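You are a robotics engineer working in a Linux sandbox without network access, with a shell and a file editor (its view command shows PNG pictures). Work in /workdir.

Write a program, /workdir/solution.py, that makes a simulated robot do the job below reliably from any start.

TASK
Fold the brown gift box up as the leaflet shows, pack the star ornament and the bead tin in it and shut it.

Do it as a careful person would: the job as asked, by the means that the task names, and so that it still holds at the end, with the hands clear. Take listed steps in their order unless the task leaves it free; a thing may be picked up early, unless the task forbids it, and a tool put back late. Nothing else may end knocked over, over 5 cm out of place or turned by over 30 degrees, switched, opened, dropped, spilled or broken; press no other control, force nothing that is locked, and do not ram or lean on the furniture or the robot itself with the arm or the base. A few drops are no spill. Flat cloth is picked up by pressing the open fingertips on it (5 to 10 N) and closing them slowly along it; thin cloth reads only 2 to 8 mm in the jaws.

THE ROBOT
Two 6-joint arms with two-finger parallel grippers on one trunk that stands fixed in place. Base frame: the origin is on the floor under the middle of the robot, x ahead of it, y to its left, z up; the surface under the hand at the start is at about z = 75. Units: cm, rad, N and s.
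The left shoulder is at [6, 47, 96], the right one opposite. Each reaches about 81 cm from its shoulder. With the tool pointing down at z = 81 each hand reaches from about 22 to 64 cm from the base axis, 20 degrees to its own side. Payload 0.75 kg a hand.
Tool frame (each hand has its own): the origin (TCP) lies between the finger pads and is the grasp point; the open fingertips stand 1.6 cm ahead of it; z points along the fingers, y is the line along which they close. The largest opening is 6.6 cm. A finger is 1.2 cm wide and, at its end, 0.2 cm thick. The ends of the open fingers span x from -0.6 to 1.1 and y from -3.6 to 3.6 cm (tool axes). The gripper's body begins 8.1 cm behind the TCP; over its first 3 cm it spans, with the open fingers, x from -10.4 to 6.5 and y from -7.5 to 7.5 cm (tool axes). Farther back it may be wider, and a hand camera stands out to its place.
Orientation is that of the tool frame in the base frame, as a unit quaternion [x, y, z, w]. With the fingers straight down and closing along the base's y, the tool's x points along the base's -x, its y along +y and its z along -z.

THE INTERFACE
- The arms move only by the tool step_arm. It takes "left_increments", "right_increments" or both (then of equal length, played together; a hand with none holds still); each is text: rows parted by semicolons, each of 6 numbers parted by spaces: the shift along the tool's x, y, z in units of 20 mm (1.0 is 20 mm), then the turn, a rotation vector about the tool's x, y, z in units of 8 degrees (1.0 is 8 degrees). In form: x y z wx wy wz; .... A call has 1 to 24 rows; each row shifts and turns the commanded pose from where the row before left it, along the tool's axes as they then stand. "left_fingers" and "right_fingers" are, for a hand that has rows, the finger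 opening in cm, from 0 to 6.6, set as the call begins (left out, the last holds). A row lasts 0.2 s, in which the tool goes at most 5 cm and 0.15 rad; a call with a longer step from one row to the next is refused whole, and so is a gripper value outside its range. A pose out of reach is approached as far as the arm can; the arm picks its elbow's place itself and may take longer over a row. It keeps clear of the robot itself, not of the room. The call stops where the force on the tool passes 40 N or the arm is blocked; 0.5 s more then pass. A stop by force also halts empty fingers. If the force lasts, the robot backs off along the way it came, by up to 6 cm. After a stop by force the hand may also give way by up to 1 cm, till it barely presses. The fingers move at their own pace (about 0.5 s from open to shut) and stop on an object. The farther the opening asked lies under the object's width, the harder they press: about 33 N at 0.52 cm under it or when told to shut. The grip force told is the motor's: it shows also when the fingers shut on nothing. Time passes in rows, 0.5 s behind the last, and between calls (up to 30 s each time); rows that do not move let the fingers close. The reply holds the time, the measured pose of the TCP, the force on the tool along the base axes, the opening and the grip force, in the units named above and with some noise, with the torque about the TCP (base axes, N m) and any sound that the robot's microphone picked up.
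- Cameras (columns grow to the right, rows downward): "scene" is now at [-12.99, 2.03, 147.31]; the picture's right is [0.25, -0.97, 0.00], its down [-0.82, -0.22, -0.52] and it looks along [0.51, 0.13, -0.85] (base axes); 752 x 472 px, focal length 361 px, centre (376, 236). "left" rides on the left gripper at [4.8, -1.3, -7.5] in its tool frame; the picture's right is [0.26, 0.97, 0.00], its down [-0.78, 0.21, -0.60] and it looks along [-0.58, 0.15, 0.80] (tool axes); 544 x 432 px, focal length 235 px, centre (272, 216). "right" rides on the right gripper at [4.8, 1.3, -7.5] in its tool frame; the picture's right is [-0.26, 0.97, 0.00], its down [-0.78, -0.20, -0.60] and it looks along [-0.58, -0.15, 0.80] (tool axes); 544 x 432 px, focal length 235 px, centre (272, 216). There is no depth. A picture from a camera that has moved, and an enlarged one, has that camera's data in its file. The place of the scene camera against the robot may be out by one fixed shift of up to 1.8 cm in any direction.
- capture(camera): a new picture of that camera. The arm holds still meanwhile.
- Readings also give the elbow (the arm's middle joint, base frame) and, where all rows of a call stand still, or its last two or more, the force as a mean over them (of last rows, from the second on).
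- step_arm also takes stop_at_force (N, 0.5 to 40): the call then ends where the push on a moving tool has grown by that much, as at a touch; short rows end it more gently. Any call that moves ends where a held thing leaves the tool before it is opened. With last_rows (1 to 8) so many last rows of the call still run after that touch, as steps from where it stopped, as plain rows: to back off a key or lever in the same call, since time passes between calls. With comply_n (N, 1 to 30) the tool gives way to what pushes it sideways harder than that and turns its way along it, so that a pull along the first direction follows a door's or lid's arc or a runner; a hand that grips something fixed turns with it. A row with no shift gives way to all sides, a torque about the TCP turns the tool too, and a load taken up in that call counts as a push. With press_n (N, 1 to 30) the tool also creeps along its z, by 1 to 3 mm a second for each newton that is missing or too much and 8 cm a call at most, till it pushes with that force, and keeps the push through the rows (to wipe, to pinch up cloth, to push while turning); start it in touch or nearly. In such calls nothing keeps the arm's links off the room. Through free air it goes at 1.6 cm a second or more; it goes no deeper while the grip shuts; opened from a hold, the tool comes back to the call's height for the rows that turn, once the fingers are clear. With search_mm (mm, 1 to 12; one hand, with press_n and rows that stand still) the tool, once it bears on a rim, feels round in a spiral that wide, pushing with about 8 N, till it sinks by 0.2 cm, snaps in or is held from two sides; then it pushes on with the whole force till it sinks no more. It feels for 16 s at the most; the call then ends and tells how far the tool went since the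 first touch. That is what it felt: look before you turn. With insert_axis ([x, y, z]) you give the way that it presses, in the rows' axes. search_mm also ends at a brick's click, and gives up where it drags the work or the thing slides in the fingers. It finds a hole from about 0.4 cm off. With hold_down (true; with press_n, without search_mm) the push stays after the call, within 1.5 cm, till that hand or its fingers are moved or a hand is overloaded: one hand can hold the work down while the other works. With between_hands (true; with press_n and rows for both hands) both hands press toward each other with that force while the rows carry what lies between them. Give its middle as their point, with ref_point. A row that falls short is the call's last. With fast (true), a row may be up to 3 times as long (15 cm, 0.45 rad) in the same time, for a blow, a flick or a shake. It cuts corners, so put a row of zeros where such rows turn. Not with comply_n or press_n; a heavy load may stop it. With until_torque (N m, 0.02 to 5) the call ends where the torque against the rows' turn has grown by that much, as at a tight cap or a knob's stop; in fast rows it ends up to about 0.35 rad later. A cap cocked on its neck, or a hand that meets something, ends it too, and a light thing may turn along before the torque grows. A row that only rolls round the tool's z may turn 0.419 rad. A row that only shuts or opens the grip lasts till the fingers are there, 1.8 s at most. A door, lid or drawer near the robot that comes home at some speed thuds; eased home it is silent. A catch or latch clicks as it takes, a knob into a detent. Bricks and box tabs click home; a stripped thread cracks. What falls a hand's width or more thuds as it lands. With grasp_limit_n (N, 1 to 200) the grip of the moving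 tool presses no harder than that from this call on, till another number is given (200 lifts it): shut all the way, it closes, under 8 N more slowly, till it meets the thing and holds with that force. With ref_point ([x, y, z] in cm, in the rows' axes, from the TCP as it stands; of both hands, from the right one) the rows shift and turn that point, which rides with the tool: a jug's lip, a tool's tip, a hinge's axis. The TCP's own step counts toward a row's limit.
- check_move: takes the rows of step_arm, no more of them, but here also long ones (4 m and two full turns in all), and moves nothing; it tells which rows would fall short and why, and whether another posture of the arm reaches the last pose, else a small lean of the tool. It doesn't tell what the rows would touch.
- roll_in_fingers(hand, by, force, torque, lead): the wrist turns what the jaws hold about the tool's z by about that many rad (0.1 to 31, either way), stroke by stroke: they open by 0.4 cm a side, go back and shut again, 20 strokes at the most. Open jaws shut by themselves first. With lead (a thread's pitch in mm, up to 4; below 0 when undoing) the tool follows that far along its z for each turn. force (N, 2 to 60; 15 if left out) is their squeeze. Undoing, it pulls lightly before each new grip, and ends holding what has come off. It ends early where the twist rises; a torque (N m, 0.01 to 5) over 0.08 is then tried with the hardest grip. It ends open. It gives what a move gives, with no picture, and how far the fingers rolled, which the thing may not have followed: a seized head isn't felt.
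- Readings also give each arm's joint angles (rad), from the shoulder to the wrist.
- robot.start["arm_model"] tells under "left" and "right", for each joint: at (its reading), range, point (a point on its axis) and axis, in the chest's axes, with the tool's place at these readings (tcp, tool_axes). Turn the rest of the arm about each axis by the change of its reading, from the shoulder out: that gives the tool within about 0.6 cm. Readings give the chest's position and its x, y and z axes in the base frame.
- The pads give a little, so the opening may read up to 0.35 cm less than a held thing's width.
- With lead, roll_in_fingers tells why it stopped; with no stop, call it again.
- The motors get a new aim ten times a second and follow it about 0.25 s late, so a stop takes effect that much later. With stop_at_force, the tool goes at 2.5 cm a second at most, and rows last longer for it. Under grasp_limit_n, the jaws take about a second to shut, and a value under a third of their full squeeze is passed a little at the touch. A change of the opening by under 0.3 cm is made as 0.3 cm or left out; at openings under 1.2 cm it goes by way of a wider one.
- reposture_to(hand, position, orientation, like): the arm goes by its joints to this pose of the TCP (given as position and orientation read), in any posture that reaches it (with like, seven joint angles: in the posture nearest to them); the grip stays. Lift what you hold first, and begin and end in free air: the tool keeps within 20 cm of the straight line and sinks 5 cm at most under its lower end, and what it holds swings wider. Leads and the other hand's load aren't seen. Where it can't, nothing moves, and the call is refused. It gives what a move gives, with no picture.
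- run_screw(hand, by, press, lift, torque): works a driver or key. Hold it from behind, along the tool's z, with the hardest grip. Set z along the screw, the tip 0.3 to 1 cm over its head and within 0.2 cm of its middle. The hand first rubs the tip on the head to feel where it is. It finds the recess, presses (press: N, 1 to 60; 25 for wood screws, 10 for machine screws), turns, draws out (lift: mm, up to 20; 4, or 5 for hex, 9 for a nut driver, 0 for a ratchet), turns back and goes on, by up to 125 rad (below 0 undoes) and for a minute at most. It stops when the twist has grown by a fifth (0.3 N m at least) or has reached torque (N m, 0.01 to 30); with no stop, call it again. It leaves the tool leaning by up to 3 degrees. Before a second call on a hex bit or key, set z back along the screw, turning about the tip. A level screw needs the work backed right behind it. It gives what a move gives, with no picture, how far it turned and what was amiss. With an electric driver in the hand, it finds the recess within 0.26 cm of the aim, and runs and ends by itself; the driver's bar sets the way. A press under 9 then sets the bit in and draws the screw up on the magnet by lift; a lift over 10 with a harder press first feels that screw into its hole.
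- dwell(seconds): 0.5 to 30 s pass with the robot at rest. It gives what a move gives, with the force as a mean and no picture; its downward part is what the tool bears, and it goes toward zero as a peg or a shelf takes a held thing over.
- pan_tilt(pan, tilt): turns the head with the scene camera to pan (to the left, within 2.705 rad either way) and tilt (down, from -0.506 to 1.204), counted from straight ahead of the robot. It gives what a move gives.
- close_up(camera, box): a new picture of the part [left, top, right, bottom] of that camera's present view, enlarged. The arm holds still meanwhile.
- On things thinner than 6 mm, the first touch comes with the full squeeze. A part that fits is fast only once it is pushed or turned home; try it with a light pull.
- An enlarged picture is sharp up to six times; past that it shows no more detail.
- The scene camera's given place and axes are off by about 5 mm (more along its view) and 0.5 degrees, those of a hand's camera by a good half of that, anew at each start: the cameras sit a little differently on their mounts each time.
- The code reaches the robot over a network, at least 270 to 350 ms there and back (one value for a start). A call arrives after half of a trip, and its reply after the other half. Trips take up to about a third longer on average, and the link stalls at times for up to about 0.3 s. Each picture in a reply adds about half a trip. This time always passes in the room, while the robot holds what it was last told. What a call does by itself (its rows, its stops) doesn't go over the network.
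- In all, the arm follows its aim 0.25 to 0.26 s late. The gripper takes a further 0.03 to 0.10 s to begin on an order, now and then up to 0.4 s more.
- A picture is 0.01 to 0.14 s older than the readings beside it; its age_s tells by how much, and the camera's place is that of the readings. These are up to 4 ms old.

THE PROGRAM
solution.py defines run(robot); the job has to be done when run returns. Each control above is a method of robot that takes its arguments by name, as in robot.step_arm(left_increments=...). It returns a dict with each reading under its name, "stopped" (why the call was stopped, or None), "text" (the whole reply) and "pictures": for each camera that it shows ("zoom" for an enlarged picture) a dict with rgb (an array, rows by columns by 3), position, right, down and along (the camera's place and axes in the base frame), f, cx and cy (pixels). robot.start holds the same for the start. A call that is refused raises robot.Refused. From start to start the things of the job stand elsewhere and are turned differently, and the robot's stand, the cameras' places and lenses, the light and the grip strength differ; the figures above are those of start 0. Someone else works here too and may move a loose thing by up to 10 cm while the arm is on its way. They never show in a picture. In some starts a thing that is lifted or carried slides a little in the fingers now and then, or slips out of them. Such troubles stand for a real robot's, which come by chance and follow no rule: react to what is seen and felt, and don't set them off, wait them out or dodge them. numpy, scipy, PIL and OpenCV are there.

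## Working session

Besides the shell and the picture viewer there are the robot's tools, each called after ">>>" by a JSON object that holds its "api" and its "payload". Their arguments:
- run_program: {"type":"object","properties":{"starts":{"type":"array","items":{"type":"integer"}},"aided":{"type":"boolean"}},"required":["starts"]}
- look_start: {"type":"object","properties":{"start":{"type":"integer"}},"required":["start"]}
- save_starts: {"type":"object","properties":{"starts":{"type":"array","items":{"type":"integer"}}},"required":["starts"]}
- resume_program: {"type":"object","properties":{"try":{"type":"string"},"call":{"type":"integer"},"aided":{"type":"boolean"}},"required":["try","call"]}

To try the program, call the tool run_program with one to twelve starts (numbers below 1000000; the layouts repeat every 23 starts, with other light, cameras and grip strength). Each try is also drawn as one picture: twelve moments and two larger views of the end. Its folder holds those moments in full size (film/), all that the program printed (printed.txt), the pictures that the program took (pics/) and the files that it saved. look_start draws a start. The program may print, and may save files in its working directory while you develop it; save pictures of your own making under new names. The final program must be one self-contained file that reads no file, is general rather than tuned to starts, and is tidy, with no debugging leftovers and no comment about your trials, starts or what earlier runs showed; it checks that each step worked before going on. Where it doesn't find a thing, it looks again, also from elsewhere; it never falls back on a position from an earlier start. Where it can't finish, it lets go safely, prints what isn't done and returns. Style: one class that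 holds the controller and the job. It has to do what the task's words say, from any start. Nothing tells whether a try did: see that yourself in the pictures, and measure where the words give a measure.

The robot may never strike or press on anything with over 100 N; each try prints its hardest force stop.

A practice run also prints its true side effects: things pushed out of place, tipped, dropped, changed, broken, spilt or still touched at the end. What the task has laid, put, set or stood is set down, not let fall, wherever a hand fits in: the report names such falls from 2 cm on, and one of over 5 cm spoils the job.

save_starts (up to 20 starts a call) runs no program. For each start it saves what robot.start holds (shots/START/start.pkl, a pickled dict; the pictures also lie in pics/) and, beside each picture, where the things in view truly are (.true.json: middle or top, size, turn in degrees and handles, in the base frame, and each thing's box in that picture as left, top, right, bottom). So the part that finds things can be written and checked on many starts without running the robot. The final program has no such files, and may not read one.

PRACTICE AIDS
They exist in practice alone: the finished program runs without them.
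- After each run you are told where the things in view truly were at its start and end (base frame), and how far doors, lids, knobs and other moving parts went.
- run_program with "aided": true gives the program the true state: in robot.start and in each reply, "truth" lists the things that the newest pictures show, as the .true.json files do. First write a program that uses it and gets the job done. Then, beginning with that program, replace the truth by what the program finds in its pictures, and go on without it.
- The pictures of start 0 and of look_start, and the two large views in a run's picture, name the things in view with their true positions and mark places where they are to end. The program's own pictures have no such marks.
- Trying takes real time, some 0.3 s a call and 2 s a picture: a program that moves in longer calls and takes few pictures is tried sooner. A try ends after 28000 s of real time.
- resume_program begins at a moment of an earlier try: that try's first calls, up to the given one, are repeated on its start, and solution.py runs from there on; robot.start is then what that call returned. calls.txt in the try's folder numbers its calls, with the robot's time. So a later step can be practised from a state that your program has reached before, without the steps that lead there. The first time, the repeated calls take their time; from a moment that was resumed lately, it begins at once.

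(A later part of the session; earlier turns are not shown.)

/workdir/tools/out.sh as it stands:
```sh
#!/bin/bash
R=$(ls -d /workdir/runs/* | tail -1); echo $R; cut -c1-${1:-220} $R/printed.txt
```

```bash
cd /workdir; tools/out.sh 170 | head -34
```

```text
/workdir/runs/024_start0
 box [42.7, -3.7, 75.1] 168.0 0 {}
[-0.4 -1.2 12.7]
-2 box [41.8, -4.0, 75.1] 167.0 0 {} op 6.59 0.2 miss [ 0.66 -0.69 -0.16]
    F [5.07 3.84 7.2 ]
-4 box [40.3, -3.6, 75.1] 167.0 0 {} op 6.59 0.0 miss [ 0.8  -0.63 -0.15]
    F [6.02 1.49 8.6 ]
-6 box [38.9, -3.4, 75.1] 166.0 0 {} op 6.59 0.1 miss [ 0.98 -0.66 -0.11]
    F [6.4  2.42 6.6 ]
-4 box [39.1, -3.0, 75.1] 166.0 0 {} op 6.47 0.1 miss [-0.67 -0.23 -0.11]
    F [ -6.85 -10.57  21.7 ]
-2 box [40.1, -2.5, 75.1] 167.0 0 {} op 6.55 0.1 miss [-1.62  0.48 -0.17]
    F [-10.25  -6.27  21.2 ]
0 box [41.9, -2.4, 75.1] 167.0 0 {} op 6.59 0.0 miss [-1.92  0.93 -0.18]
    F [-9.82 -2.37 20.6 ]
2 box [43.6, -2.5, 75.1] 167.0 0 {} op 6.59 0.1 miss [-2.14  1.13 -0.2 ]
    F [-9.44 -3.1  19.3 ]
4 box [45.6, -2.8, 75.1] 166.0 0 {} op 6.59 0.0 miss [-2.29  1.21 -0.19]
    F [-10.46  -4.36  21.4 ]
2 box [45.4, -3.7, 75.2] 166.0 0 {} op 6.55 0.1 miss [-0.31  0.31 -0.19]
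    F [4.47 6.47 9.3 ]
wingL site right 0.0 0 -1 margin 0.32
rolled box [45.7, -3.9, 75.2] 166.0 0 {'wingL': 3.7} op 0.04 0.0 miss [-1.48 -0.02 -1.72]
rest box [45.3, -3.8, 75.2] 165.0 0 {'wingL': 3.7} op 6.59 0.0 miss [0.12 0.09 0.01]
rolled box [45.3, -3.8, 75.2] 164.0 0 {'wingL': 43.7} op 3.9 15.2 miss [-0.37  0.11 -0.37]
rest box [45.0, -3.7, 75.2] 163.0 0 {'wingL': 17.8} op 6.59 0.0 miss [ 0.08 -0.12 -0.03]
rolled box [45.0, -3.6, 75.2] 162.0 0 {'wingL': 63.7} op 3.67 14.2 miss [-0.4   0.09 -0.39]
rest box [44.8, -3.2, 75.2] 161.0 0 {'wingL': 30.4} op 6.55 0.0 miss [ 0.17 -0.19 -0.1 ]
gathered box [45.5, -3.2, 75.2] 160.0 0 {'wingL': 89.5} op 0.2 32.9 miss [0.38 0.15 0.2 ]
r 2.260664076625204
bent box [45.8, -3.0, 75.3] 159.0 1 {'wingL': 133.2} op 0.2 33.2 miss [0.07 0.5  0.26]
opened box [45.6, -2.6, 75.2] 155.0 0 {'wingL': 109.3} op 2.03 0.1 miss [0.7  0.1  0.33]
over box [44.6, -2.1, 75.2] 151.0 0 {'wingL': 82.9} op 2.11 0.1 miss [ 0.56 -0.32 -0.27]
flat box [43.6, -1.7, 75.2] 147.0 0 {'wingL': 71.4} op 2.11 0.1 miss [ 0.99 -0.42 -0.08]
```

```bash
cd /workdir; ls; wc -l *.py tools/*
```

```text
__pycache__
arm.py
box.py
kin.py
lib.py
lib2.py
m.png
pics
prim.py
runs
shots
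solution.py
start0
tools
     20 arm.py
    137 box.py
     31 kin.py
    111 lib.py
    156 lib2.py
     74 prim.py
     23 solution.py
      0 tools/__pycache__
     19 tools/geo.py
     16 tools/lay.py
     29 tools/mock.py
     11 tools/mont.py
      2 tools/out.sh
     15 tools/rect.py
     40 tools/tips.py
    684 totalwc: tools/__pycache__: Is a directory
```

```bash
cd /workdir; cat arm.py; cat lib2.py; cat prim.py
```

```text
import numpy as np
from scipy.spatial.transform import Rotation as Rot
UPPER,FORE,HAND,CRANK=30.585,30.0,19.98,0.1958
LIMITS=np.array([[-3.05,3.05],[-1.81,1.22],[.035,3.1],[-3.05,3.05],[-1.83,2.199],[-3.05,3.05]])
SH={'left':np.array([6,47,96.]),'right':np.array([6,-47,96.])}
def Rz(a): c,s=np.cos(a),np.sin(a); return np.array([[c,-s,0],[s,c,0],[0,0,1.]])
def Ry(a): c,s=np.cos(a),np.sin(a); return np.array([[c,0,s],[0,1,0],[-s,0,c]])
def fk(h,q,full=False):
    A=Rz(q[0]); e=SH[h]+UPPER*(A@Ry(q[1]+CRANK))[:,2]; B=A@Ry(q[1]+q[2]); w=e+FORE*B[:,2]
    C=B@Rz(q[3]); R=C@Ry(q[4])@Rz(q[5]); p=w+HAND*R[:,2]
    if not full: return p,R
    return p,R,np.array([SH[h],SH[h],e,w,w,w]),np.array([A[:,2],A[:,1],A[:,1],B[:,2],C[:,1],R[:,2]])
def ik(h,p,R):
    w=p-HAND*R[:,2]-SH[h]; D=np.linalg.norm(w); slack=UPPER+FORE-D; D=min(D,UPPER+FORE-1e-6)
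    g=np.arctan2(np.hypot(w[0],w[1]),w[2])
    a=g-np.arccos((UPPER**2+D*D-FORE**2)/(2*UPPER*D)); b=g+np.arccos((FORE**2+D*D-UPPER**2)/(2*FORE*D))
    q0=np.arctan2(w[1],w[0]); M=(Rz(q0)@Ry(b)).T@R
    return np.array([q0,a-CRANK,b-a+CRANK,np.arctan2(M[1,2],M[0,2]),np.arccos(np.clip(M[2,2],-1,1)),np.arctan2(M[2,1],-M[2,0])]),slack
def jac(h,q):
    p,R,P,A=fk(h,q,True); return np.vstack([np.cross(A,p-P).T,A.T])
import numpy as np, cv2, pickle
from scipy.spatial.transform import Rotation as Rot
from scipy.optimize import least_squares
import arm, box as BX
from tools.tips import corners
from lib import unit, rot, frame, rv
np.set_printoptions(precision=2,suppress=True,linewidth=200)
HANDS=('left','right')
KP=np.array([95,230,180,55,80,20.])*100
UP=np.array([0,0,1.])
def exp(w): return Rot.from_rotvec(w).as_matrix()
class Short(Exception): pass
class Dev:
    def __init__(s,robot):
        s.r=robot; s.last=robot.start
        s.cmd={h:s.read(h) for h in HANDS}; s.q={h:s.joints(h) for h in HANDS}
        s.dir={h:np.zeros(6) for h in HANDS}; s.bias={h:np.zeros(6) for h in HANDS}
        s.load={h:np.zeros(3) for h in HANDS}
        s.x=np.zeros(44); s.P=np.diag(np.r_[np.tile(np.r_[.012,.01,.01,.04,.03,.03,.35,.35,.3,.008,.008,.008],2),np.full(20,1e-4)]**2); s.mount={}; s.ang={}; s.truth={}; s.log=[]
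    def read(s,h): return np.array(s.last[h+'_position'],float), Rot.from_quat(s.last[h+'_orientation']).as_matrix()
    def joints(s,h): return arm.ik(h,*s.read(h))[0]
    def force(s,h): return np.array(s.last[h+'_ft_force'])
    def opening(s,h): return s.last[h+'_opening']
    def cal(s,h): i=12*HANDS.index(h); return s.x[i:i+6],s.x[i+6:i+9],s.x[i+9:i+12]
    def fk(s,h,q): dq,t,_=s.cal(h); p,R=arm.fk(h,q+dq); return p+t,R
    def ik(s,h,p,R): dq,t,_=s.cal(h); q,slack=arm.ik(h,p-t,R); return q-dq,slack-0*UP[0]
    def true(s,h): return s.fk(h,s.joints(h))
    def goal(s,h): return s.fk(h,s.q[h])
    def band(s,h,q):
        p,R=arm.fk(h,q); return np.array([4,.25*np.hypot(*(p-arm.SH[h])[:2]),7.5,3,2,6])*1e-3
    def plan(s,h,way,step,turn):
        """way: list of (p,R[,F]) true poses -> list of (q,F)"""
        out=[]; p0,R0=s.goal(h); F0=s.load[h]; q0=s.q[h]
        for w in way:
            p,R=np.asarray(w[0],float),w[1]; F=np.asarray(w[2],float) if len(w)>2 else np.zeros(3)
            a=rv(R0.T@R); n=max(1,int(np.ceil(max(np.linalg.norm(p-p0)/step,np.degrees(np.linalg.norm(a))/turn,np.linalg.norm(F-F0)/6)-.05)))
            for k in range(1,n+1):
                f=k/n; q,slack=s.ik(h,p0+(p-p0)*f,R0@exp(a*f))
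                if slack<.3 or q[2]<.2 or q[4]<.25 or (q<arm.LIMITS[:,0]+.03).any() or (q>arm.LIMITS[:,1]-.03).any() or np.abs(q-q0).max()>1: raise Short(f'{h} {q} slack {slack} p {p}')
                out.append((q,F0+(F-F0)*f)); q0=q
            p0,R0,F0=p,R,F
        return out
    def commands(s,h,plan):
        out=[]
        for q,F in plan:
            d=q-s.q[h]; tau=arm.jac(h,q)[:3].T@F/KP; b=s.band(h,q)
            s.dir[h]=np.clip(s.dir[h]+d/.002,-1,1); s.q[h]=q; s.load[h]=F
            w=np.clip(np.abs(tau)/b,0,1)
            pose=arm.fk(h,q-s.bias[h]+tau+b*(s.dir[h]*(1-w*(np.abs(d)<.002))))
            out.append(pose)
        return out
    def send(s,paths,fingers,**kw):
        n=max(len(v) for v in paths.values()); fine={h:[] for h in paths}; prev=dict(s.cmd)
        for i in range(n):
            nxt={h:v[min(i,len(v)-1)] for h,v in paths.items()}; w={h:rv(prev[h][1].T@nxt[h][1]) for h in paths}
            m=max(int(max(np.linalg.norm(nxt[h][0]-prev[h][0])/4.9,np.linalg.norm(w[h])/.147))+1 for h in paths)
            for h in paths: fine[h]+=[(prev[h][0]+(nxt[h][0]-prev[h][0])*k/m,prev[h][1]@exp(w[h]*k/m)) for k in range(1,m+1)]
            prev=nxt
        paths=fine; n=max(len(v) for v in paths.values())
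        for i in range(0,n,24):
            a=dict(kw)
            for h,v in paths.items():
                rows=[]
                for q,Q in (v+[v[-1]]*n)[i:min(n,i+24)]:
                    p,R=s.cmd[h]; rows.append(' '.join('%.5f'%x for x in np.r_[R.T@(q-p)/2,np.degrees(rv(R.T@Q))/8])); s.cmd[h]=q,Q
                a[h+'_increments']=';'.join(rows)
                if fingers.get(h) is not None: a[h+'_fingers']=fingers[h]
            s.last=s.r.step_arm(**a)
            for h,v in paths.items(): s.log.append((h,[arm.ik(h,*w)[0] for w in (v+[v[-1]]*n)[i:min(n,i+24)]],s.joints(h),s.load[h].copy(),s.q[h].copy(),s.bias[h].copy()))
            pickle.dump(s.log,open('moves.pkl','wb'))
            extra=[l for l in s.last['text'].split('\n') if not l.startswith(('time_s','left_','right_','chest','head pan','left joints','right joints'))]
            if extra: print('TEXT',extra)
            if s.last['stopped'] or 'out of reach' in s.last['text']:
                for h in paths: s.cmd[h]=s.read(h); s.q[h]=s.joints(h); s.dir[h]*=0; s.load[h]=np.zeros(3)
                return False
        return True
    def move(s,ways,fingers={},step=3.,turn=6.5,free=False,wait=0,**kw):
        q0={h:s.q[h] for h in ways}
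        plans={h:s.plan(h,w,step,turn) for h,w in ways.items()}
        ok=s.send({h:s.commands(h,p+[p[-1]]*wait) for h,p in plans.items()},fingers,**kw)
        if ok and free:
            for h in ways: s.bias[h]=np.clip(s.bias[h]+.4*np.clip(s.joints(h)-s.q[h],-.02,.02)*(np.abs(s.q[h]-q0[h])>.01),-.04,.04)
        return ok
    def go(s,h,*way,f=None,**kw): return s.move({h:way},{h:f},**kw)
    def grip(s,h,f,rows=3,**kw): return s.send({h:[s.cmd[h]]*rows},{h:f},**kw)
    def miss(s,h,tip=(0,0,1.6)):
        p,R=s.read(h); q,Q=arm.fk(h,s.q[h]); return p+R@tip-q-Q@tip
    def settle(s,h,*way,tol=.15,**kw):
        s.go(h,*way,free=True,**kw)
        for k in range(3):
            if np.linalg.norm(s.miss(h))<tol: break
            e=s.joints(h)-s.q[h]; s.dir[h]=np.where(np.abs(e)>.002,-np.sign(e),s.dir[h]); keep=s.bias[h]; s.bias[h]=keep+.8*e; s.go(h,way[-1]); s.bias[h]=keep+.3*e
    # ---- vision
    def pic(s,cam,name=None,box=None):
        r=s.r.capture(camera=cam) if box is None else s.r.close_up(camera=cam,box=[int(b) for b in box])
        p=r['pictures'][cam if box is None else 'zoom']; s.last=dict(s.last,**{k:v for k,v in r.items() if k!='pictures'})
        if 'truth' in r: s.truth={t['name'].replace('brown gift box','').strip() or 'box':t for t in r['truth']}
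        if name: cv2.imwrite(name+'.png',p['rgb'][...,::-1])
        return p
    def calib(s,h,c):
        g=1 if h=='right' else -1
        right=np.array([-.2565*g,.9665,0]); along=unit([-.5765,-.153*g,.8027]); right=unit(right-along*(right@along))
        cam=dict(position=np.array([4.82,1.29*g,-7.45]),right=right,along=along,down=np.cross(along,right),f=c['f'],cx=c['cx'],cy=c['cy'])
        u=corners(c,h)
        if h=='left': u[:,0]=543-u[:,0]
        P=np.array([(.9,-3.33*g,1.6),(-.15,-3.33*g,1.6),(.92,3.33*g,1.6),(-.15,3.33*g,1.6)])
        r=least_squares(lambda t:(BX.proj(dict(cam,position=t),P)-u).ravel(),cam['position'],loss='soft_l1')
        cam['position']=r.x; s.mount[h]=cam
    def handpic(s,h,name=None):
        c=s.pic(h,name); c=dict(c,hand=h,q=s.joints(h))
        dark=(cv2.GaussianBlur(c['rgb'],(0,0),1).max(2)<55).astype(np.uint8)
        c['mask']=cv2.dilate(cv2.morphologyEx(dark,cv2.MORPH_OPEN,np.ones((13,13))),np.ones((9,9))).astype('f')
        return BX.prep(c)
    def place(s,c):
        h=c['hand']; p,R=s.fk(h,c['q']); m=s.mount[h]; Q=R@exp(s.cal(h)[2])
        return dict(c,position=p+R@m['position'],right=Q@m['right'],down=Q@m['down'],along=Q@m['along'],tool=R)
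    N={'right side':'sideR','left side':'sideL','right front ear':'fearR','left front ear':'fearL','right back ear':'bearR','left back ear':'bearL','front wall':'front','wall top':'top','inner wall':'inner','back wall':'back','lid':'lid','lid flap':'flap','right lid wing':'wingR','left lid wing':'wingL'}
    def absorb(s):
        a={s.N[k]:t['now'] for k,t in s.truth.items() if k in s.N}; s.ang.update(a); return a
    def setbox(s):
        t=s.truth['box']; s.B=BX.pose2(*t['centre'][:2],t['yaw']-180)
    def angles(s,tag='',cam='scene',name=None):
        s.pic(cam,name); a=s.absorb(); b=s.truth.get('box',{})
        print(tag,'box',b.get('centre'),b.get('yaw'),b.get('tilt'),{k:v for k,v in a.items() if abs(v)>1})
    def locate(s,h,name=None,reaches=(25,14,8,5,3)):
        """aided: box and angles from truth, arm calibration from picture"""
        c=s.handpic(h); s.absorb()
        if 'box' in s.truth: s.setbox()
        F=BX.frames(s.B,s.ang); i0=12*HANDS.index(h); idx=np.arange(i0,i0+12)
        x0=s.x[idx].copy(); P0=s.P[np.ix_(idx,idx)]+np.diag(np.r_[np.full(6,.001),np.full(3,.06),np.full(3,.001)]**2); I0=np.linalg.inv(P0)
        for reach in reaches:
            M=BX.match(F,s.place(c),reach)
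            W=np.vstack([L@F[n][0].T+F[n][1] for n,L,*_ in M]); N=np.vstack([m[2] for m in M]); U=np.vstack([m[3] for m in M])
            for it in range(2):
                k=s.place(c); r=((BX.proj(k,W)-U)*N).sum(1); d=W-k['position']; z=d@k['along']
                g=(N[:,:1]*k['right']+N[:,1:]*k['down']); G=k['f']/z[:,None]*(g-k['along']*((g*d).sum(1)/z)[:,None])
                dq,t,_=s.cal(h); _,_,Pj,Aj=arm.fk(h,c['q']+dq,True)
                J=-np.c_[np.stack([(G*np.cross(a,W-p-t)).sum(1) for p,a in zip(Pj,Aj)],1),G,np.stack([(G*np.cross(a,d)).sum(1) for a in k['tool'].T],1)]
                w=1/(1+(r/max(.6,reach/4))**2)/9
                H=J.T@(J*w[:,None])+I0; s.x[idx]-=np.linalg.solve(H,J.T@(w*r)+I0@(s.x[idx]-x0))
        s.P[np.ix_(idx,idx)]=np.linalg.inv(H)
        if name: cv2.imwrite(name+'.png',BX.draw(F,s.place(c))[...,::-1])
        return len(r),int((np.abs(r)<1).sum())
    def rec(s,tag,h):
        c=s.handpic(h); a=s.absorb(); b=s.truth.get('box',{})
        if b: s.setbox()
        print(tag,'box',b.get('centre'),b.get('yaw'),b.get('tilt'),{k:v for k,v in a.items() if abs(v)>1},'op',s.opening(h),s.last[h+'_grasp_force'],'miss',s.B[0].T@s.miss(h))
        s.n=getattr(s,'n',0)+1; k=s.place(c)
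        cv2.imwrite('r%02d.png'%s.n,c['rgb'][...,::-1])
        pickle.dump(dict(cam={a:k[a] for a in ('position','right','down','along','f','cx','cy','hand','q')},op=s.opening(h),ang=dict(s.ang),B=s.B,truth=s.truth,tag=tag,x=s.x.copy(),mount=s.mount[h]),open('r%02d.pkl'%s.n,'wb'))
    def W(s,p): return s.B[0]@np.asarray(p,float)+s.B[1]
    def V(s,v): return s.B[0]@np.asarray(v,float)
    def at(s,pB,RB,tip,F=(0,0,0)):
        R=s.B[0]@RB; return s.W(pB)-R@np.asarray(tip,float),R,s.V(F)
    def tipB(s,h,tip):
        p,R=s.true(h); return s.B[0].T@(p+R@np.asarray(tip)-s.B[1])
from lib2 import *
DOWN=frame([0,0,-1],[0,1,0])
PARK={'left':[24,36,106],'right':[24,-36,106]}
# crease: centre point, outward dir, panel length, range along the crease
CREASE={'sideL':((7.65,0),(1,0),5.12,6),'sideR':((-7.65,0),(-1,0),5.12,6),'wingL':((7.18,-22.3),(1,0),4.44,2.5),'wingR':((-7.18,-22.3),(-1,0),4.44,2.5),
        'flap':((0,-28.5),(0,-1),4.17,4),'inner':((0,13.5),(0,1),5.32,1.2)}
class Site:
    def __init__(s,d,name,h,pos,phi,g):
        o,u,s.L,_=CREASE[name]; s.d,s.name,s.h,s.phi,s.g,s.pos=d,name,h,phi,g,pos
        s.span={'side':15.7,'wing':14,'flap':13.6,'inne':14.7}[name[:4]]; s.u=np.array([*u,0.]); s.c=np.cross(s.u,UP); s.o=np.array([*o,0.])+pos*s.c
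        s.x=.9 if s.R(0)[2,0]<-.02 else -.15 if s.R(0)[2,0]>.02 else .38
    def R(s,r): return rot(s.c,r)@rot(s.u,s.phi)@frame([0,0,-1],s.g*s.u)
    def tip(s,y): return [s.x,s.g*y,1.6]
    def at(s,a,z,r,y,F=0): return s.d.at(s.o+a*s.u+z*UP,s.R(r),s.tip(y),(0,0,-F))
    def where(s,y): p=s.d.tipB(s.h,s.tip(y))-s.o; return np.array([p@s.u,p[2]])
    def bent(s,t,r=1.): a=np.radians(t); return s.at(r*np.cos(np.pi-a),.15+r*np.sin(a),t-90,0) if False else s.at(r*np.cos(a),.15+r*np.sin(a),t-90,0)
class Job(Dev):
    def margin(s,h,poses):
        m=9
        for w in poses:
            q,slack=s.ik(h,w[0],w[1]); wrist=w[0]-12*w[1][:,2]
            m=min(m,(slack-.5)/8,q[4]-.3,(q-arm.LIMITS[:,0]).min()-.04,(arm.LIMITS[:,1]-q).min()-.04,(wrist[0]-25)/20)
        return m
    def site(s,name,rho,hands=HANDS):
        best=None
        for h in hands:
            for g in (1,-1):
                for pos in np.linspace(-1,1,5)*CREASE[name][3]:
                    for phi in range(-25,26,5):
                        S=Site(s,name,h,pos,phi,g); m=s.margin(h,[S.at(-.5,.3,-3,-3.3),S.at(-.5,.8,rho,-3.3),S.at(0,9,0,0),S.bent(90+rho)])
                        cost=abs(phi)/20+abs(pos)/12+30*max(0,.1-m)+.1*abs(s.ik(h,*S.at(0,1,0,0)[:2])[0][5])
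                        if best is None or cost<best[0]: best=cost,m,S
        S=best[2]; print(name,'site',S.h,S.pos,S.phi,S.g,'margin %.2f'%best[1]); return S
    def travel(s,h,w,z=92,f=None):
        """joint-space transfer above height z"""
        p,R=s.goal(h); way=[]
        if p[2]<z-1:
            for k in (1,.6,.3):
                up=p+UP*(z-p[2])*k
                if s.margin(h,[(up,R)])>0: way.append((up,R)); p=up; break
        qa=s.ik(h,p,R)[0]; top=w[0]+UP*max(0,z-w[0][2])
        if s.margin(h,[(top,w[1])])<0: top=w[0]+UP*max(0,z-w[0][2])*.4
        qb=s.ik(h,top,w[1])[0]; n=int(np.ceil(np.linalg.norm(qb-qa)/.115))+1
        way+=[s.fk(h,qa+(qb-qa)*k/n) for k in range(1,n+1)]+[w]
        s.go(h,*way,f=f,free=True,step=4.4,turn=7.6)
    def park(s,h): s.travel(h,(np.array(PARK[h],float),DOWN))
    def pinch(s,S,rho,press=22,N=15,tilt=-2.4):
        h=S.h; L=S.L; t=np.radians(s.ang.get(S.name,0)); L=S.L*np.cos(t); w=min(6.6,L+1.2); a=-.55
        s.travel(h,S.at(a,3,tilt,-w/2),f=6.6); s.locate(h)
        s.settle(h,S.at(a,1.1,tilt,-w/2),f=w)
        s.go(h,S.at(a,.3,tilt,-w/2),S.at(a,.3,tilt,-w/2,press),step=.5)
        w2=L+.35; m=(w-w2)/2
        s.go(h,*[S.at(a+m,.3,tilt,-w2/2,press)]*6,*[S.at(a+m,.3+max(r,0)*.004,r,-w2/2,press) for r in np.linspace(tilt,rho,8)[1:]],f=0,grasp_limit_n=N)
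        s.rec('rolled',h)
        s.go(h,*[S.at(a+m,.8,rho,-w2/2)]*2,S.at(a,4,0,-3.3),f=6.6,free=True); s.rec('rest',h)
    def gather(s,S):
        h=S.h; s.locate(h); t=np.radians(s.ang[S.name]); ex=S.L*np.cos(t); ez=S.L*np.sin(t); w=ex+1.2
        s.settle(h,S.at(ex+.7,ez+.8,-2,w/2),f=w)
        s.go(h,S.at(ex+.7,.1,-2,w/2,3),S.at(ex+.7,.1,-2,w/2,3),step=.7)
        s.go(h,S.at(ex/2,.2,0,0,3),f=ex)
        s.grip(h,0,3,grasp_limit_n=200); top=S.L-ez+.1
        s.go(h,*[S.at(a*S.L/5.12,z*top,0,0) for z,a in ((.2,3),(.4,2.8),(.6,2.3),(.75,1.5),(.85,.5),(.9,0))],step=.5); s.rec('gathered',h)
        return S.where(0)[1]
    def crush(s,S,r,t1=135,t2=178):
        h=S.h
        s.go(h,*[S.bent(x,r) for x in np.linspace(90,t1,7)]); s.rec('bent',h)
        w=2.2; k=.0058*S.span/15.7
        def P(t,rho):
            a=np.radians(t); F=k*(.47*t+3)/r*100
            return S.at(r*np.cos(a)+.15*np.sin(a),.15+r*np.sin(a)-.15*np.cos(a),rho,w/2,F)
        s.go(h,P(t1+8,t1-90),f=w,step=9,turn=9); s.rec('opened',h)
        s.go(h,*[P(t,rho) for t,rho in zip(np.linspace(t1+8,155,4),np.linspace(t1-90,15,4))]); s.rec('over',h)
        s.go(h,*[P(t,rho) for t,rho in zip(np.linspace(155,t2,4),np.linspace(15,0,4))]); s.rec('flat',h)
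        s.go(h,*[S.at(r*np.cos(a)+.3,.5+r*np.sin(a),0,w/2) for a in np.radians([160,140,120])],S.at(1.5,6.5,0,w/2),free=True); s.rec('rest',h)
```

```bash
cd /workdir; cat box.py; cat solution.py; cat tools/mock.py; cat lib.py | head -60
```

```text
import numpy as np, cv2
from kin import rodr
from scipy.spatial.transform import Rotation as Rot
T=0.3
def _panels():
    P={}
    def add(n,parent,pt,axis,poly,bound):
        P[n]=dict(parent=parent,pt=np.array([*pt,T/2]),axis=np.array([*axis,0.]),poly=np.array(poly,float),bound=bound)
    # bound = indices of edges that are creases
    add('base',None,(0,0),(1,0),[(7.65,-8.15),(7.65,8.15),(-7.65,8.15),(-7.65,-8.15)],(0,1,2,3))
    add('front','base',(0,8.15),(1,0),[(-7.65,8.15),(7.65,8.15),(7.8,8.6),(7.8,13.26),(-7.8,13.26),(-7.8,8.6)],(0,3))
    add('top','front',(0,13.26),(1,0),[(-7.35,13.26),(7.35,13.26),(7.35,13.94),(-7.35,13.94)],(0,2))
    add('inner','top',(0,13.94),(1,0),[(-7.35,13.94),(7.35,13.94),(7.1,18.82),(5.85,18.82),(5.7,19.12),(2.55,19.12),(2.4,18.82),(-2.4,18.82),(-2.55,19.12),(-5.7,19.12),(-5.85,18.82),(-7.1,18.82)],(0,))
    add('back','base',(0,-8.15),(-1,0),[(7.65,-8.15),(-7.65,-8.15),(-7.65,-13.26),(7.65,-13.26)],(0,2))
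    add('lid','back',(0,-13.26),(-1,0),[(7.25,-13.26),(-7.25,-13.26),(-7.25,-28.5),(7.25,-28.5)],(0,1,2,3))
    add('flap','lid',(0,-28.5),(-1,0),[(6.8,-28.5),(-6.8,-28.5),(-5.6,-32.67),(5.6,-32.67)],(0,))
    for k,g in (('L',1),('R',-1)):
        m=lambda L:[(g*x,y) for x,y in L]
        add('side'+k,'base',(g*7.65,0),(0,-g),m([(7.65,7.83),(7.65,-7.83),(12.77,-7.83),(12.77,7.83)]),(0,1,3))
        add('fear'+k,'side'+k,(g*10,7.82),(1,0),m([(7.93,7.82),(12.55,7.82),(12.55,11.9),(11.5,13.83),(7.93,13.83)]),(0,))
        add('bear'+k,'side'+k,(g*10,-7.82),(-1,0),m([(7.93,-7.82),(12.55,-7.82),(12.55,-11.6),(11.55,-13.52),(7.93,-13.52)]),(0,))
        add('wing'+k,'lid',(g*7.18,-20),(0,-g),m([(7.18,-27.8),(7.18,-13.8),(8.2,-13.96),(9.35,-14.95),(10.55,-16.5),(11.62,-18.45),(11.62,-26.07)]),(0,))
    for p in P.values():
        a=p['poly']; b=np.roll(a,-1,0); p['sgn']=np.sign(np.sum(a[:,0]*b[:,1]-a[:,1]*b[:,0]))
    return P
PANELS=_panels()
SLOTS=[np.array([(g*2.35,7.33),(g*6.0,7.33),(g*6.0,7.79),(g*2.35,7.79)]) for g in (1,-1)]
def frames(pose,ang):
    """pose (R,t) of B; returns panel->(R,t) taking flat coords to world"""
    F={}
    for n,p in PANELS.items():
        if p['parent'] is None: F[n]=pose; continue
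        R,t=F[p['parent']]; Q=rodr(p['axis'],np.radians(ang.get(n,0.)))
        F[n]=(R@Q,t+R@(p['pt']-Q@p['pt']))
    return F
def pose2(x,y,yaw,z=75.): return rodr([0,0,1],np.radians(yaw)),np.array([x,y,z],float)
def _samples(step=.35):
    S={}
    for n,p in PANELS.items():
        rows=[]
        loops=[(p['poly'],p['sgn'],p['bound'])]
        if n=='base': loops+=[(s,-np.sign(s[0,0]),()) for s in SLOTS]
        for a,sg,bound in loops:
            for i in range(len(a)):
                if i in bound: continue
                u,v=a[i],a[(i+1)%len(a)]; L=np.linalg.norm(v-u); d=(v-u)/L; k=max(1,int(L/step))
                for f in (np.arange(k)+.5)/k: rows.append([*(u+(v-u)*f),*d,sg*d[1],-sg*d[0]])
        S[n]=np.array(rows).reshape(-1,6)
    return S
SAMPLES=_samples()
def proj(c,P):
    d=P-c['position']; z=d@c['along']; z=np.maximum(z,.1)
    return np.stack([c['cx']-.5+c['f']*(d@c['right'])/z,c['cy']-.5+c['f']*(d@c['down'])/z],-1)
def inpoly(poly,q):
    a=poly[:,None,:]; b=np.roll(poly,-1,0)[:,None,:]
    cr=((a[...,1]>q[:,1])!=(b[...,1]>q[:,1]))&(q[:,0]<(b[...,0]-a[...,0])*(q[:,1]-a[...,1])/(b[...,1]-a[...,1]+1e-12)+a[...,0])
    return cr.sum(0)%2==1
def hits(F,eye,P,skip=None):
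    """for rays eye->P: (hidden before P, card behind P)"""
    hid=np.zeros(len(P),bool); beh=hid.copy()
    for n,(R,t) in F.items():
        if n==skip: continue
        e=(eye-t)@R; q=(P-t)@R; z=T if e[2]>0 else 0.
        dz=q[:,2]-e[2]; s=(z-e[2])/np.where(np.abs(dz)<1e-9,1e-9,dz)
        ins=inpoly(PANELS[n]['poly'],(e+(q-e)*s[:,None])[:,:2])&(s>0)
        gap=(s-1)*np.linalg.norm(q-e,axis=1)
        hid|=ins&(gap<-.1); beh|=ins&(gap>.1)
    return hid,beh
def edge_points(F,c,names=None):
    """visible outline points of each panel's camera-facing face: name-> (local pts, local dirs, local normals, dark(edge face visible), card behind)"""
    out={}
    eye=c['position']
    for n in names or PANELS:
        S=SAMPLES[n]
        if not len(S): continue
        R,t=F[n]; e=(eye-t)@R
        L=np.c_[S[:,:2],np.full(len(S),T if e[2]>T/2 else 0.)]; W=L@R.T+t
        hid,beh=hits(F,eye,W,n)
        v=e-L; v/=np.linalg.norm(v,axis=1)[:,None]
        dark=(v[:,:2]*S[:,4:6]).sum(1)
        ok=~hid&((W-eye)@c['along']>2)&(np.abs(v[:,2])>.08)
        z=np.zeros(ok.sum())
        out[n]=(L[ok],np.c_[S[ok,2:4],z],np.c_[S[ok,4:6],z],dark[ok],beh[ok])
    return out
def moved(c,x,about):
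    Q=Rot.from_rotvec(np.radians(x[3:6])).as_matrix(); d=dict(c)
    d['position']=about+x[:3]+Q@(c['position']-about)
    for k in ('right','down','along'): d[k]=Q@c[k]
    return d
def samp(im,uv): return cv2.remap(im,uv[...,0].astype('f'),uv[...,1].astype('f'),cv2.INTER_LINEAR,borderMode=cv2.BORDER_REPLICATE)
def prep(c):
    if 'log' not in c:
        im=cv2.GaussianBlur(c['rgb'].astype('f'),(0,0),.7); c['log']=np.log(im+8)
        c['card']=((im[...,0]>im[...,1]*1.04)&(im[...,0]>im[...,2]*1.2)&(im[...,0]>45)).astype('f')
    return c
def match(F,c,reach,names=None):
    """-> list of (name, local pts, image normal, measured uv, weight)"""
    H,Wd=c['rgb'].shape[:2]; out=[]
    offs=np.arange(-reach-2,reach+2.01,.5)
    for n,(L,D,N,dark,beh) in edge_points(F,c,names).items():
        if not len(L): continue
        R,t=F[n]; uv=proj(c,L@R.T+t); d=proj(c,(L+.05*D)@R.T+t)-uv; o=proj(c,(L+.05*N)@R.T+t)-uv
        nn=np.c_[d[:,1],-d[:,0]]; nn/=np.linalg.norm(nn,axis=1)[:,None]+1e-12; nn*=np.sign((nn*o).sum(1))[:,None]
        ok=(uv[:,0]>3)&(uv[:,1]>3)&(uv[:,0]<Wd-4)&(uv[:,1]<H-4)
        if not ok.any(): continue
        L,uv,nn=L[ok],uv[ok],nn[ok]
        G=uv[:,None]+nn[:,None]*offs[None,:,None]
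        pr=samp(c['log'],G)[...,0]; cd=samp(c['card'],G)
        if 'mask' in c: cd=cd*(samp(c['mask'],G)<.01)
        pr=np.exp(pr)
        g=(pr[:,2:-6]-pr[:,6:-2])/pr[:,:-8]*cd[:,:-8]; oo=offs[4:-4]
        k=np.argmax(g*(1-.3*np.abs(oo)/reach),1); i=np.arange(len(k)); kk=np.clip(k,1,len(oo)-2)
        a,b,e=g[i,kk-1],g[i,kk],g[i,kk+1]; sub=np.clip(.5*(a-e)/np.minimum(a-2*b+e,-1e-6),-1,1)
        good=(g[i,k]>.15)&(k==kk)
        out.append((n,L[good],nn[good],(uv+nn*(oo[kk]+.5*sub)[:,None])[good],len(L)))
    return out
def draw(F,c,scale=1):
    im=cv2.resize(c['rgb'],None,fx=scale,fy=scale).copy()
    for n,(L,*_) in edge_points(F,c).items():
        R,t=F[n]
        for u in (proj(c,L@R.T+t)+.5)*scale-.5:
            if np.abs(u).max()<5000: cv2.circle(im,(int(round(u[0])),int(round(u[1]))),1,(255,0,255),-1)
    return im
from scipy.optimize import least_squares
def fit_cam(F,c,about,x0=None,sig=(.6,.6,.6,3,3,3),reaches=(30,20,12,8,5,3,3)):
    prep(c); x0=np.zeros(6) if x0 is None else np.array(x0,float); x=x0.copy(); sig=np.array(sig)
    for reach in reaches:
        M=match(F,moved(c,x,about),reach)
        W=np.vstack([L@F[n][0].T+F[n][1] for n,L,*_ in M]); N=np.vstack([m[2] for m in M]); U=np.vstack([m[3] for m in M])
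        res=lambda x:((proj(moved(c,x,about),W)-U)*N).sum(1)
        for it in range(3):
            r=res(x); J=np.stack([(res(x+1e-3*e)-r)/1e-3 for e in np.eye(6)],1)
            w=1/(1+(r/max(.6,reach/4))**2)/ 4
            Hs=J.T@(J*w[:,None])+np.diag(1/sig**2)
            x=x-np.linalg.solve(Hs,J.T@(w*r)+(x-x0)/sig**2)
    r=res(x)
    return x,dict(n=len(r),tot=sum(m[4] for m in M),inl=int((np.abs(r)<1).sum()),med=round(float(np.median(np.abs(r))),2),sd=np.round(np.sqrt(np.diag(np.linalg.inv(Hs))),2))
import sys; sys.path.insert(0,'/workdir')
from prim import *
def run(robot):
    d=Job(robot); h='right'
    for k in HANDS: d.calib(k,robot.start['pictures'][k])
    d.angles(); d.setbox()
    d.park('left')
    d.travel('right',d.at([0,-8,10],DOWN,[0,0,0])); d.locate('right')
    d.travel('right',d.at([0,-12,8],rot([0,0,1],70)@rot([1,0,0],20)@DOWN,[0,0,0])); d.locate('right')
    m=[.38,0,1.6]
    d.travel(h,d.at([0,-12,2],DOWN,m)); B=d.B
    d.go(h,d.at([0,-12,.3],DOWN,m),d.at([0,-12,.3],DOWN,m,(0,0,-15)),step=.5); print(d.force(h))
    for x in (-2,-4,-6,-4,-2,0,2,4,2):
        d.B=B; d.go(h,d.at([x,-12,.3],DOWN,m,(0,0,-15)),step=.5); d.rec(x,h); print('    F',d.B[0].T@d.force(h))
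    d.go(h,d.at([0,-12,.4],DOWN,m),d.at([0,-12,3],DOWN,m))
    for name in ('wingL','sideL'):
        S=d.site(name,45,['right']); h=S.h
        for k in range(3):
            d.pinch(S,42)
            if d.ang[name]>21: break
        r=d.gather(S)
        if d.ang[name]<60: d.grip(h,6.6); continue
        print('r',r); d.crush(S,r-.15)
"""kinematic dry run: python tools/mock.py start"""
import sys,os,pickle,json,runpy; sys.path.insert(0,'/workdir')
import numpy as np
from scipy.spatial.transform import Rotation as Rot
from tools.lay import truth
class Robot:
    class Refused(Exception): pass
    def __init__(s,n):
        s.start=pickle.load(open(f'/workdir/shots/{n}/start.pkl','rb')); s.T=list(truth(n).values()); s.start['truth']=s.T
        s.now={k:v for k,v in s.start.items() if k!='pictures'}; s.now['text']='time_s'; s.t=0
    def step_arm(s,**a):
        for h in ('left','right'):
            if h+'_increments' in a:
                p=np.array(s.now[h+'_position']); R=Rot.from_quat(s.now[h+'_orientation']); rows=a[h+'_increments'].split(';'); assert len(rows)<=24
                for r in rows:
                    v=np.array(r.split(),float); assert np.linalg.norm(v[:3])<2.5 and np.linalg.norm(v[3:])*8<8.59
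                    p=p+R.apply(2*v[:3]); R=R*Rot.from_rotvec(np.radians(8*v[3:]))
                s.now[h+'_position']=p.tolist(); s.now[h+'_orientation']=R.as_quat().tolist()
                if h+'_fingers' in a: assert 0<=a[h+'_fingers']<=6.6; s.now[h+'_opening']=a[h+'_fingers']
        s.t+=len(rows)*.2+.85; return dict(s.now)
    def capture(s,camera): s.t+=.5; return dict(s.now,pictures={camera:s.start['pictures'][camera]})
    def dwell(s,seconds): s.t+=seconds; return dict(s.now)
if __name__=='__main__':
    import lib2; os.makedirs('/tmp/mock',exist_ok=True); os.chdir('/tmp/mock')
    lib2.Dev.locate=lambda s,*a,**k:None
    def rec(s,tag,h): s.ang.update({k:(14 if tag=='rest' else 90) for k in lib2.BX.PANELS})
    lib2.Dev.rec=rec
    for n in sys.argv[1:]:
        r=Robot(int(n)); runpy.run_path('/workdir/solution.py')['run'](r); print('time',r.t)
import numpy as np, cv2, pickle
from scipy.spatial.transform import Rotation as Rot
from scipy.optimize import least_squares
def unit(v):
    v=np.asarray(v,float); return v/np.linalg.norm(v)
def rot(axis,deg): return Rot.from_rotvec(unit(axis)*np.radians(deg)).as_matrix()
def frame(z,y):
    z=unit(z); y=np.asarray(y,float); y=unit(y-z*(y@z)); return np.column_stack([np.cross(y,z),y,z])
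def rv(R): return Rot.from_matrix(R).as_rotvec()
class Dev:
    def __init__(s,robot):
        s.r=robot; s.last=robot.start; s.cmd={h:s.read(h) for h in ('left','right')}; s.n=0
    def read(s,h):
        return np.array(s.last[h+'_position'],float), Rot.from_quat(s.last[h+'_orientation']).as_matrix()
    def force(s,h): return np.array(s.last[h+'_ft_force'])
    def rows(s,h,poses):
        p,R=s.cmd[h]; out=[]
        for q,Q in poses:
            out.append(np.r_[R.T@(q-p)/2, np.degrees(rv(R.T@Q))/8]); p,R=q,Q
        return ';'.join(' '.join('%.5f'%v for v in r) for r in out)
    def interp(s,a,b,step=3.0,ang=7.5,n=None):
        w=rv(a[1].T@b[1])
        if n is None: n=max(1,int(np.ceil(max(np.linalg.norm(b[0]-a[0])/step,np.degrees(np.linalg.norm(w))/ang))))
        return [(a[0]+(b[0]-a[0])*k/n, a[1]@Rot.from_rotvec(w*k/n).as_matrix()) for k in range(1,n+1)]
    def play(s,paths,fingers={},**kw):
        n=max(len(v) for v in paths.values())
        paths={h:list(v)+[v[-1]]*(n-len(v)) for h,v in paths.items()}
        for i in range(0,n,24):
            a=dict(kw)
            for h,v in paths.items():
                a[h+'_increments']=s.rows(h,v[i:i+24])
                if h in fingers: a[h+'_fingers']=fingers[h]
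            s.last=s.r.step_arm(**a); s.n+=1
            for h,v in paths.items(): s.cmd[h]=v[i:i+24][-1]
            if s.last['stopped'] or 'out of reach' in s.last['text']:
                print('STOPPED',s.last['stopped'])
                for h in paths: s.cmd[h]=s.read(h)
                return False
        return True
    def path(s,h,way,step=3.0,ang=7.5):
        out=[]; a=s.cmd[h]
        for p,R in way:
            b=(np.asarray(p,float),a[1] if R is None else R); out+=s.interp(a,b,step,ang); a=b
        return out
    def go(s,h,p,R=None,f=None,step=3.0,**kw):
        return s.play({h:s.path(h,[(p,R)],step)},{} if f is None else {h:f},**kw)
    def show(s,h,tag=''):
        p,R=s.read(h); q,Q=s.cmd[h]
        print(tag,h,'cmd',np.round(q,2),'read-cmd',np.round(p-q,2),'rot',np.round(np.degrees(rv(R@Q.T)),1),'F',s.force(h),'op',s.last[h+'_opening'],s.last[h+'_grasp_force'])
    def pic(s,cam,name=None,box=None):
        r=s.r.capture(camera=cam) if box is None else s.r.close_up(camera=cam,box=[int(b) for b in box]); s.n+=1
        p=r['pictures'][cam if box is None else 'zoom']
        if 'truth' in r: s.truth={t['name'].replace('brown gift box','').strip() or 'box':t for t in r['truth']}
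        if name:
            cv2.imwrite(name+'.png',p['rgb'][...,::-1]); pickle.dump((p,{k:v for k,v in s.last.items() if k!='pictures'},r.get('truth')),open(name+'.pkl','wb'))
        return p

from kin import Kin
import box as BX
from tools.tips import corners
```

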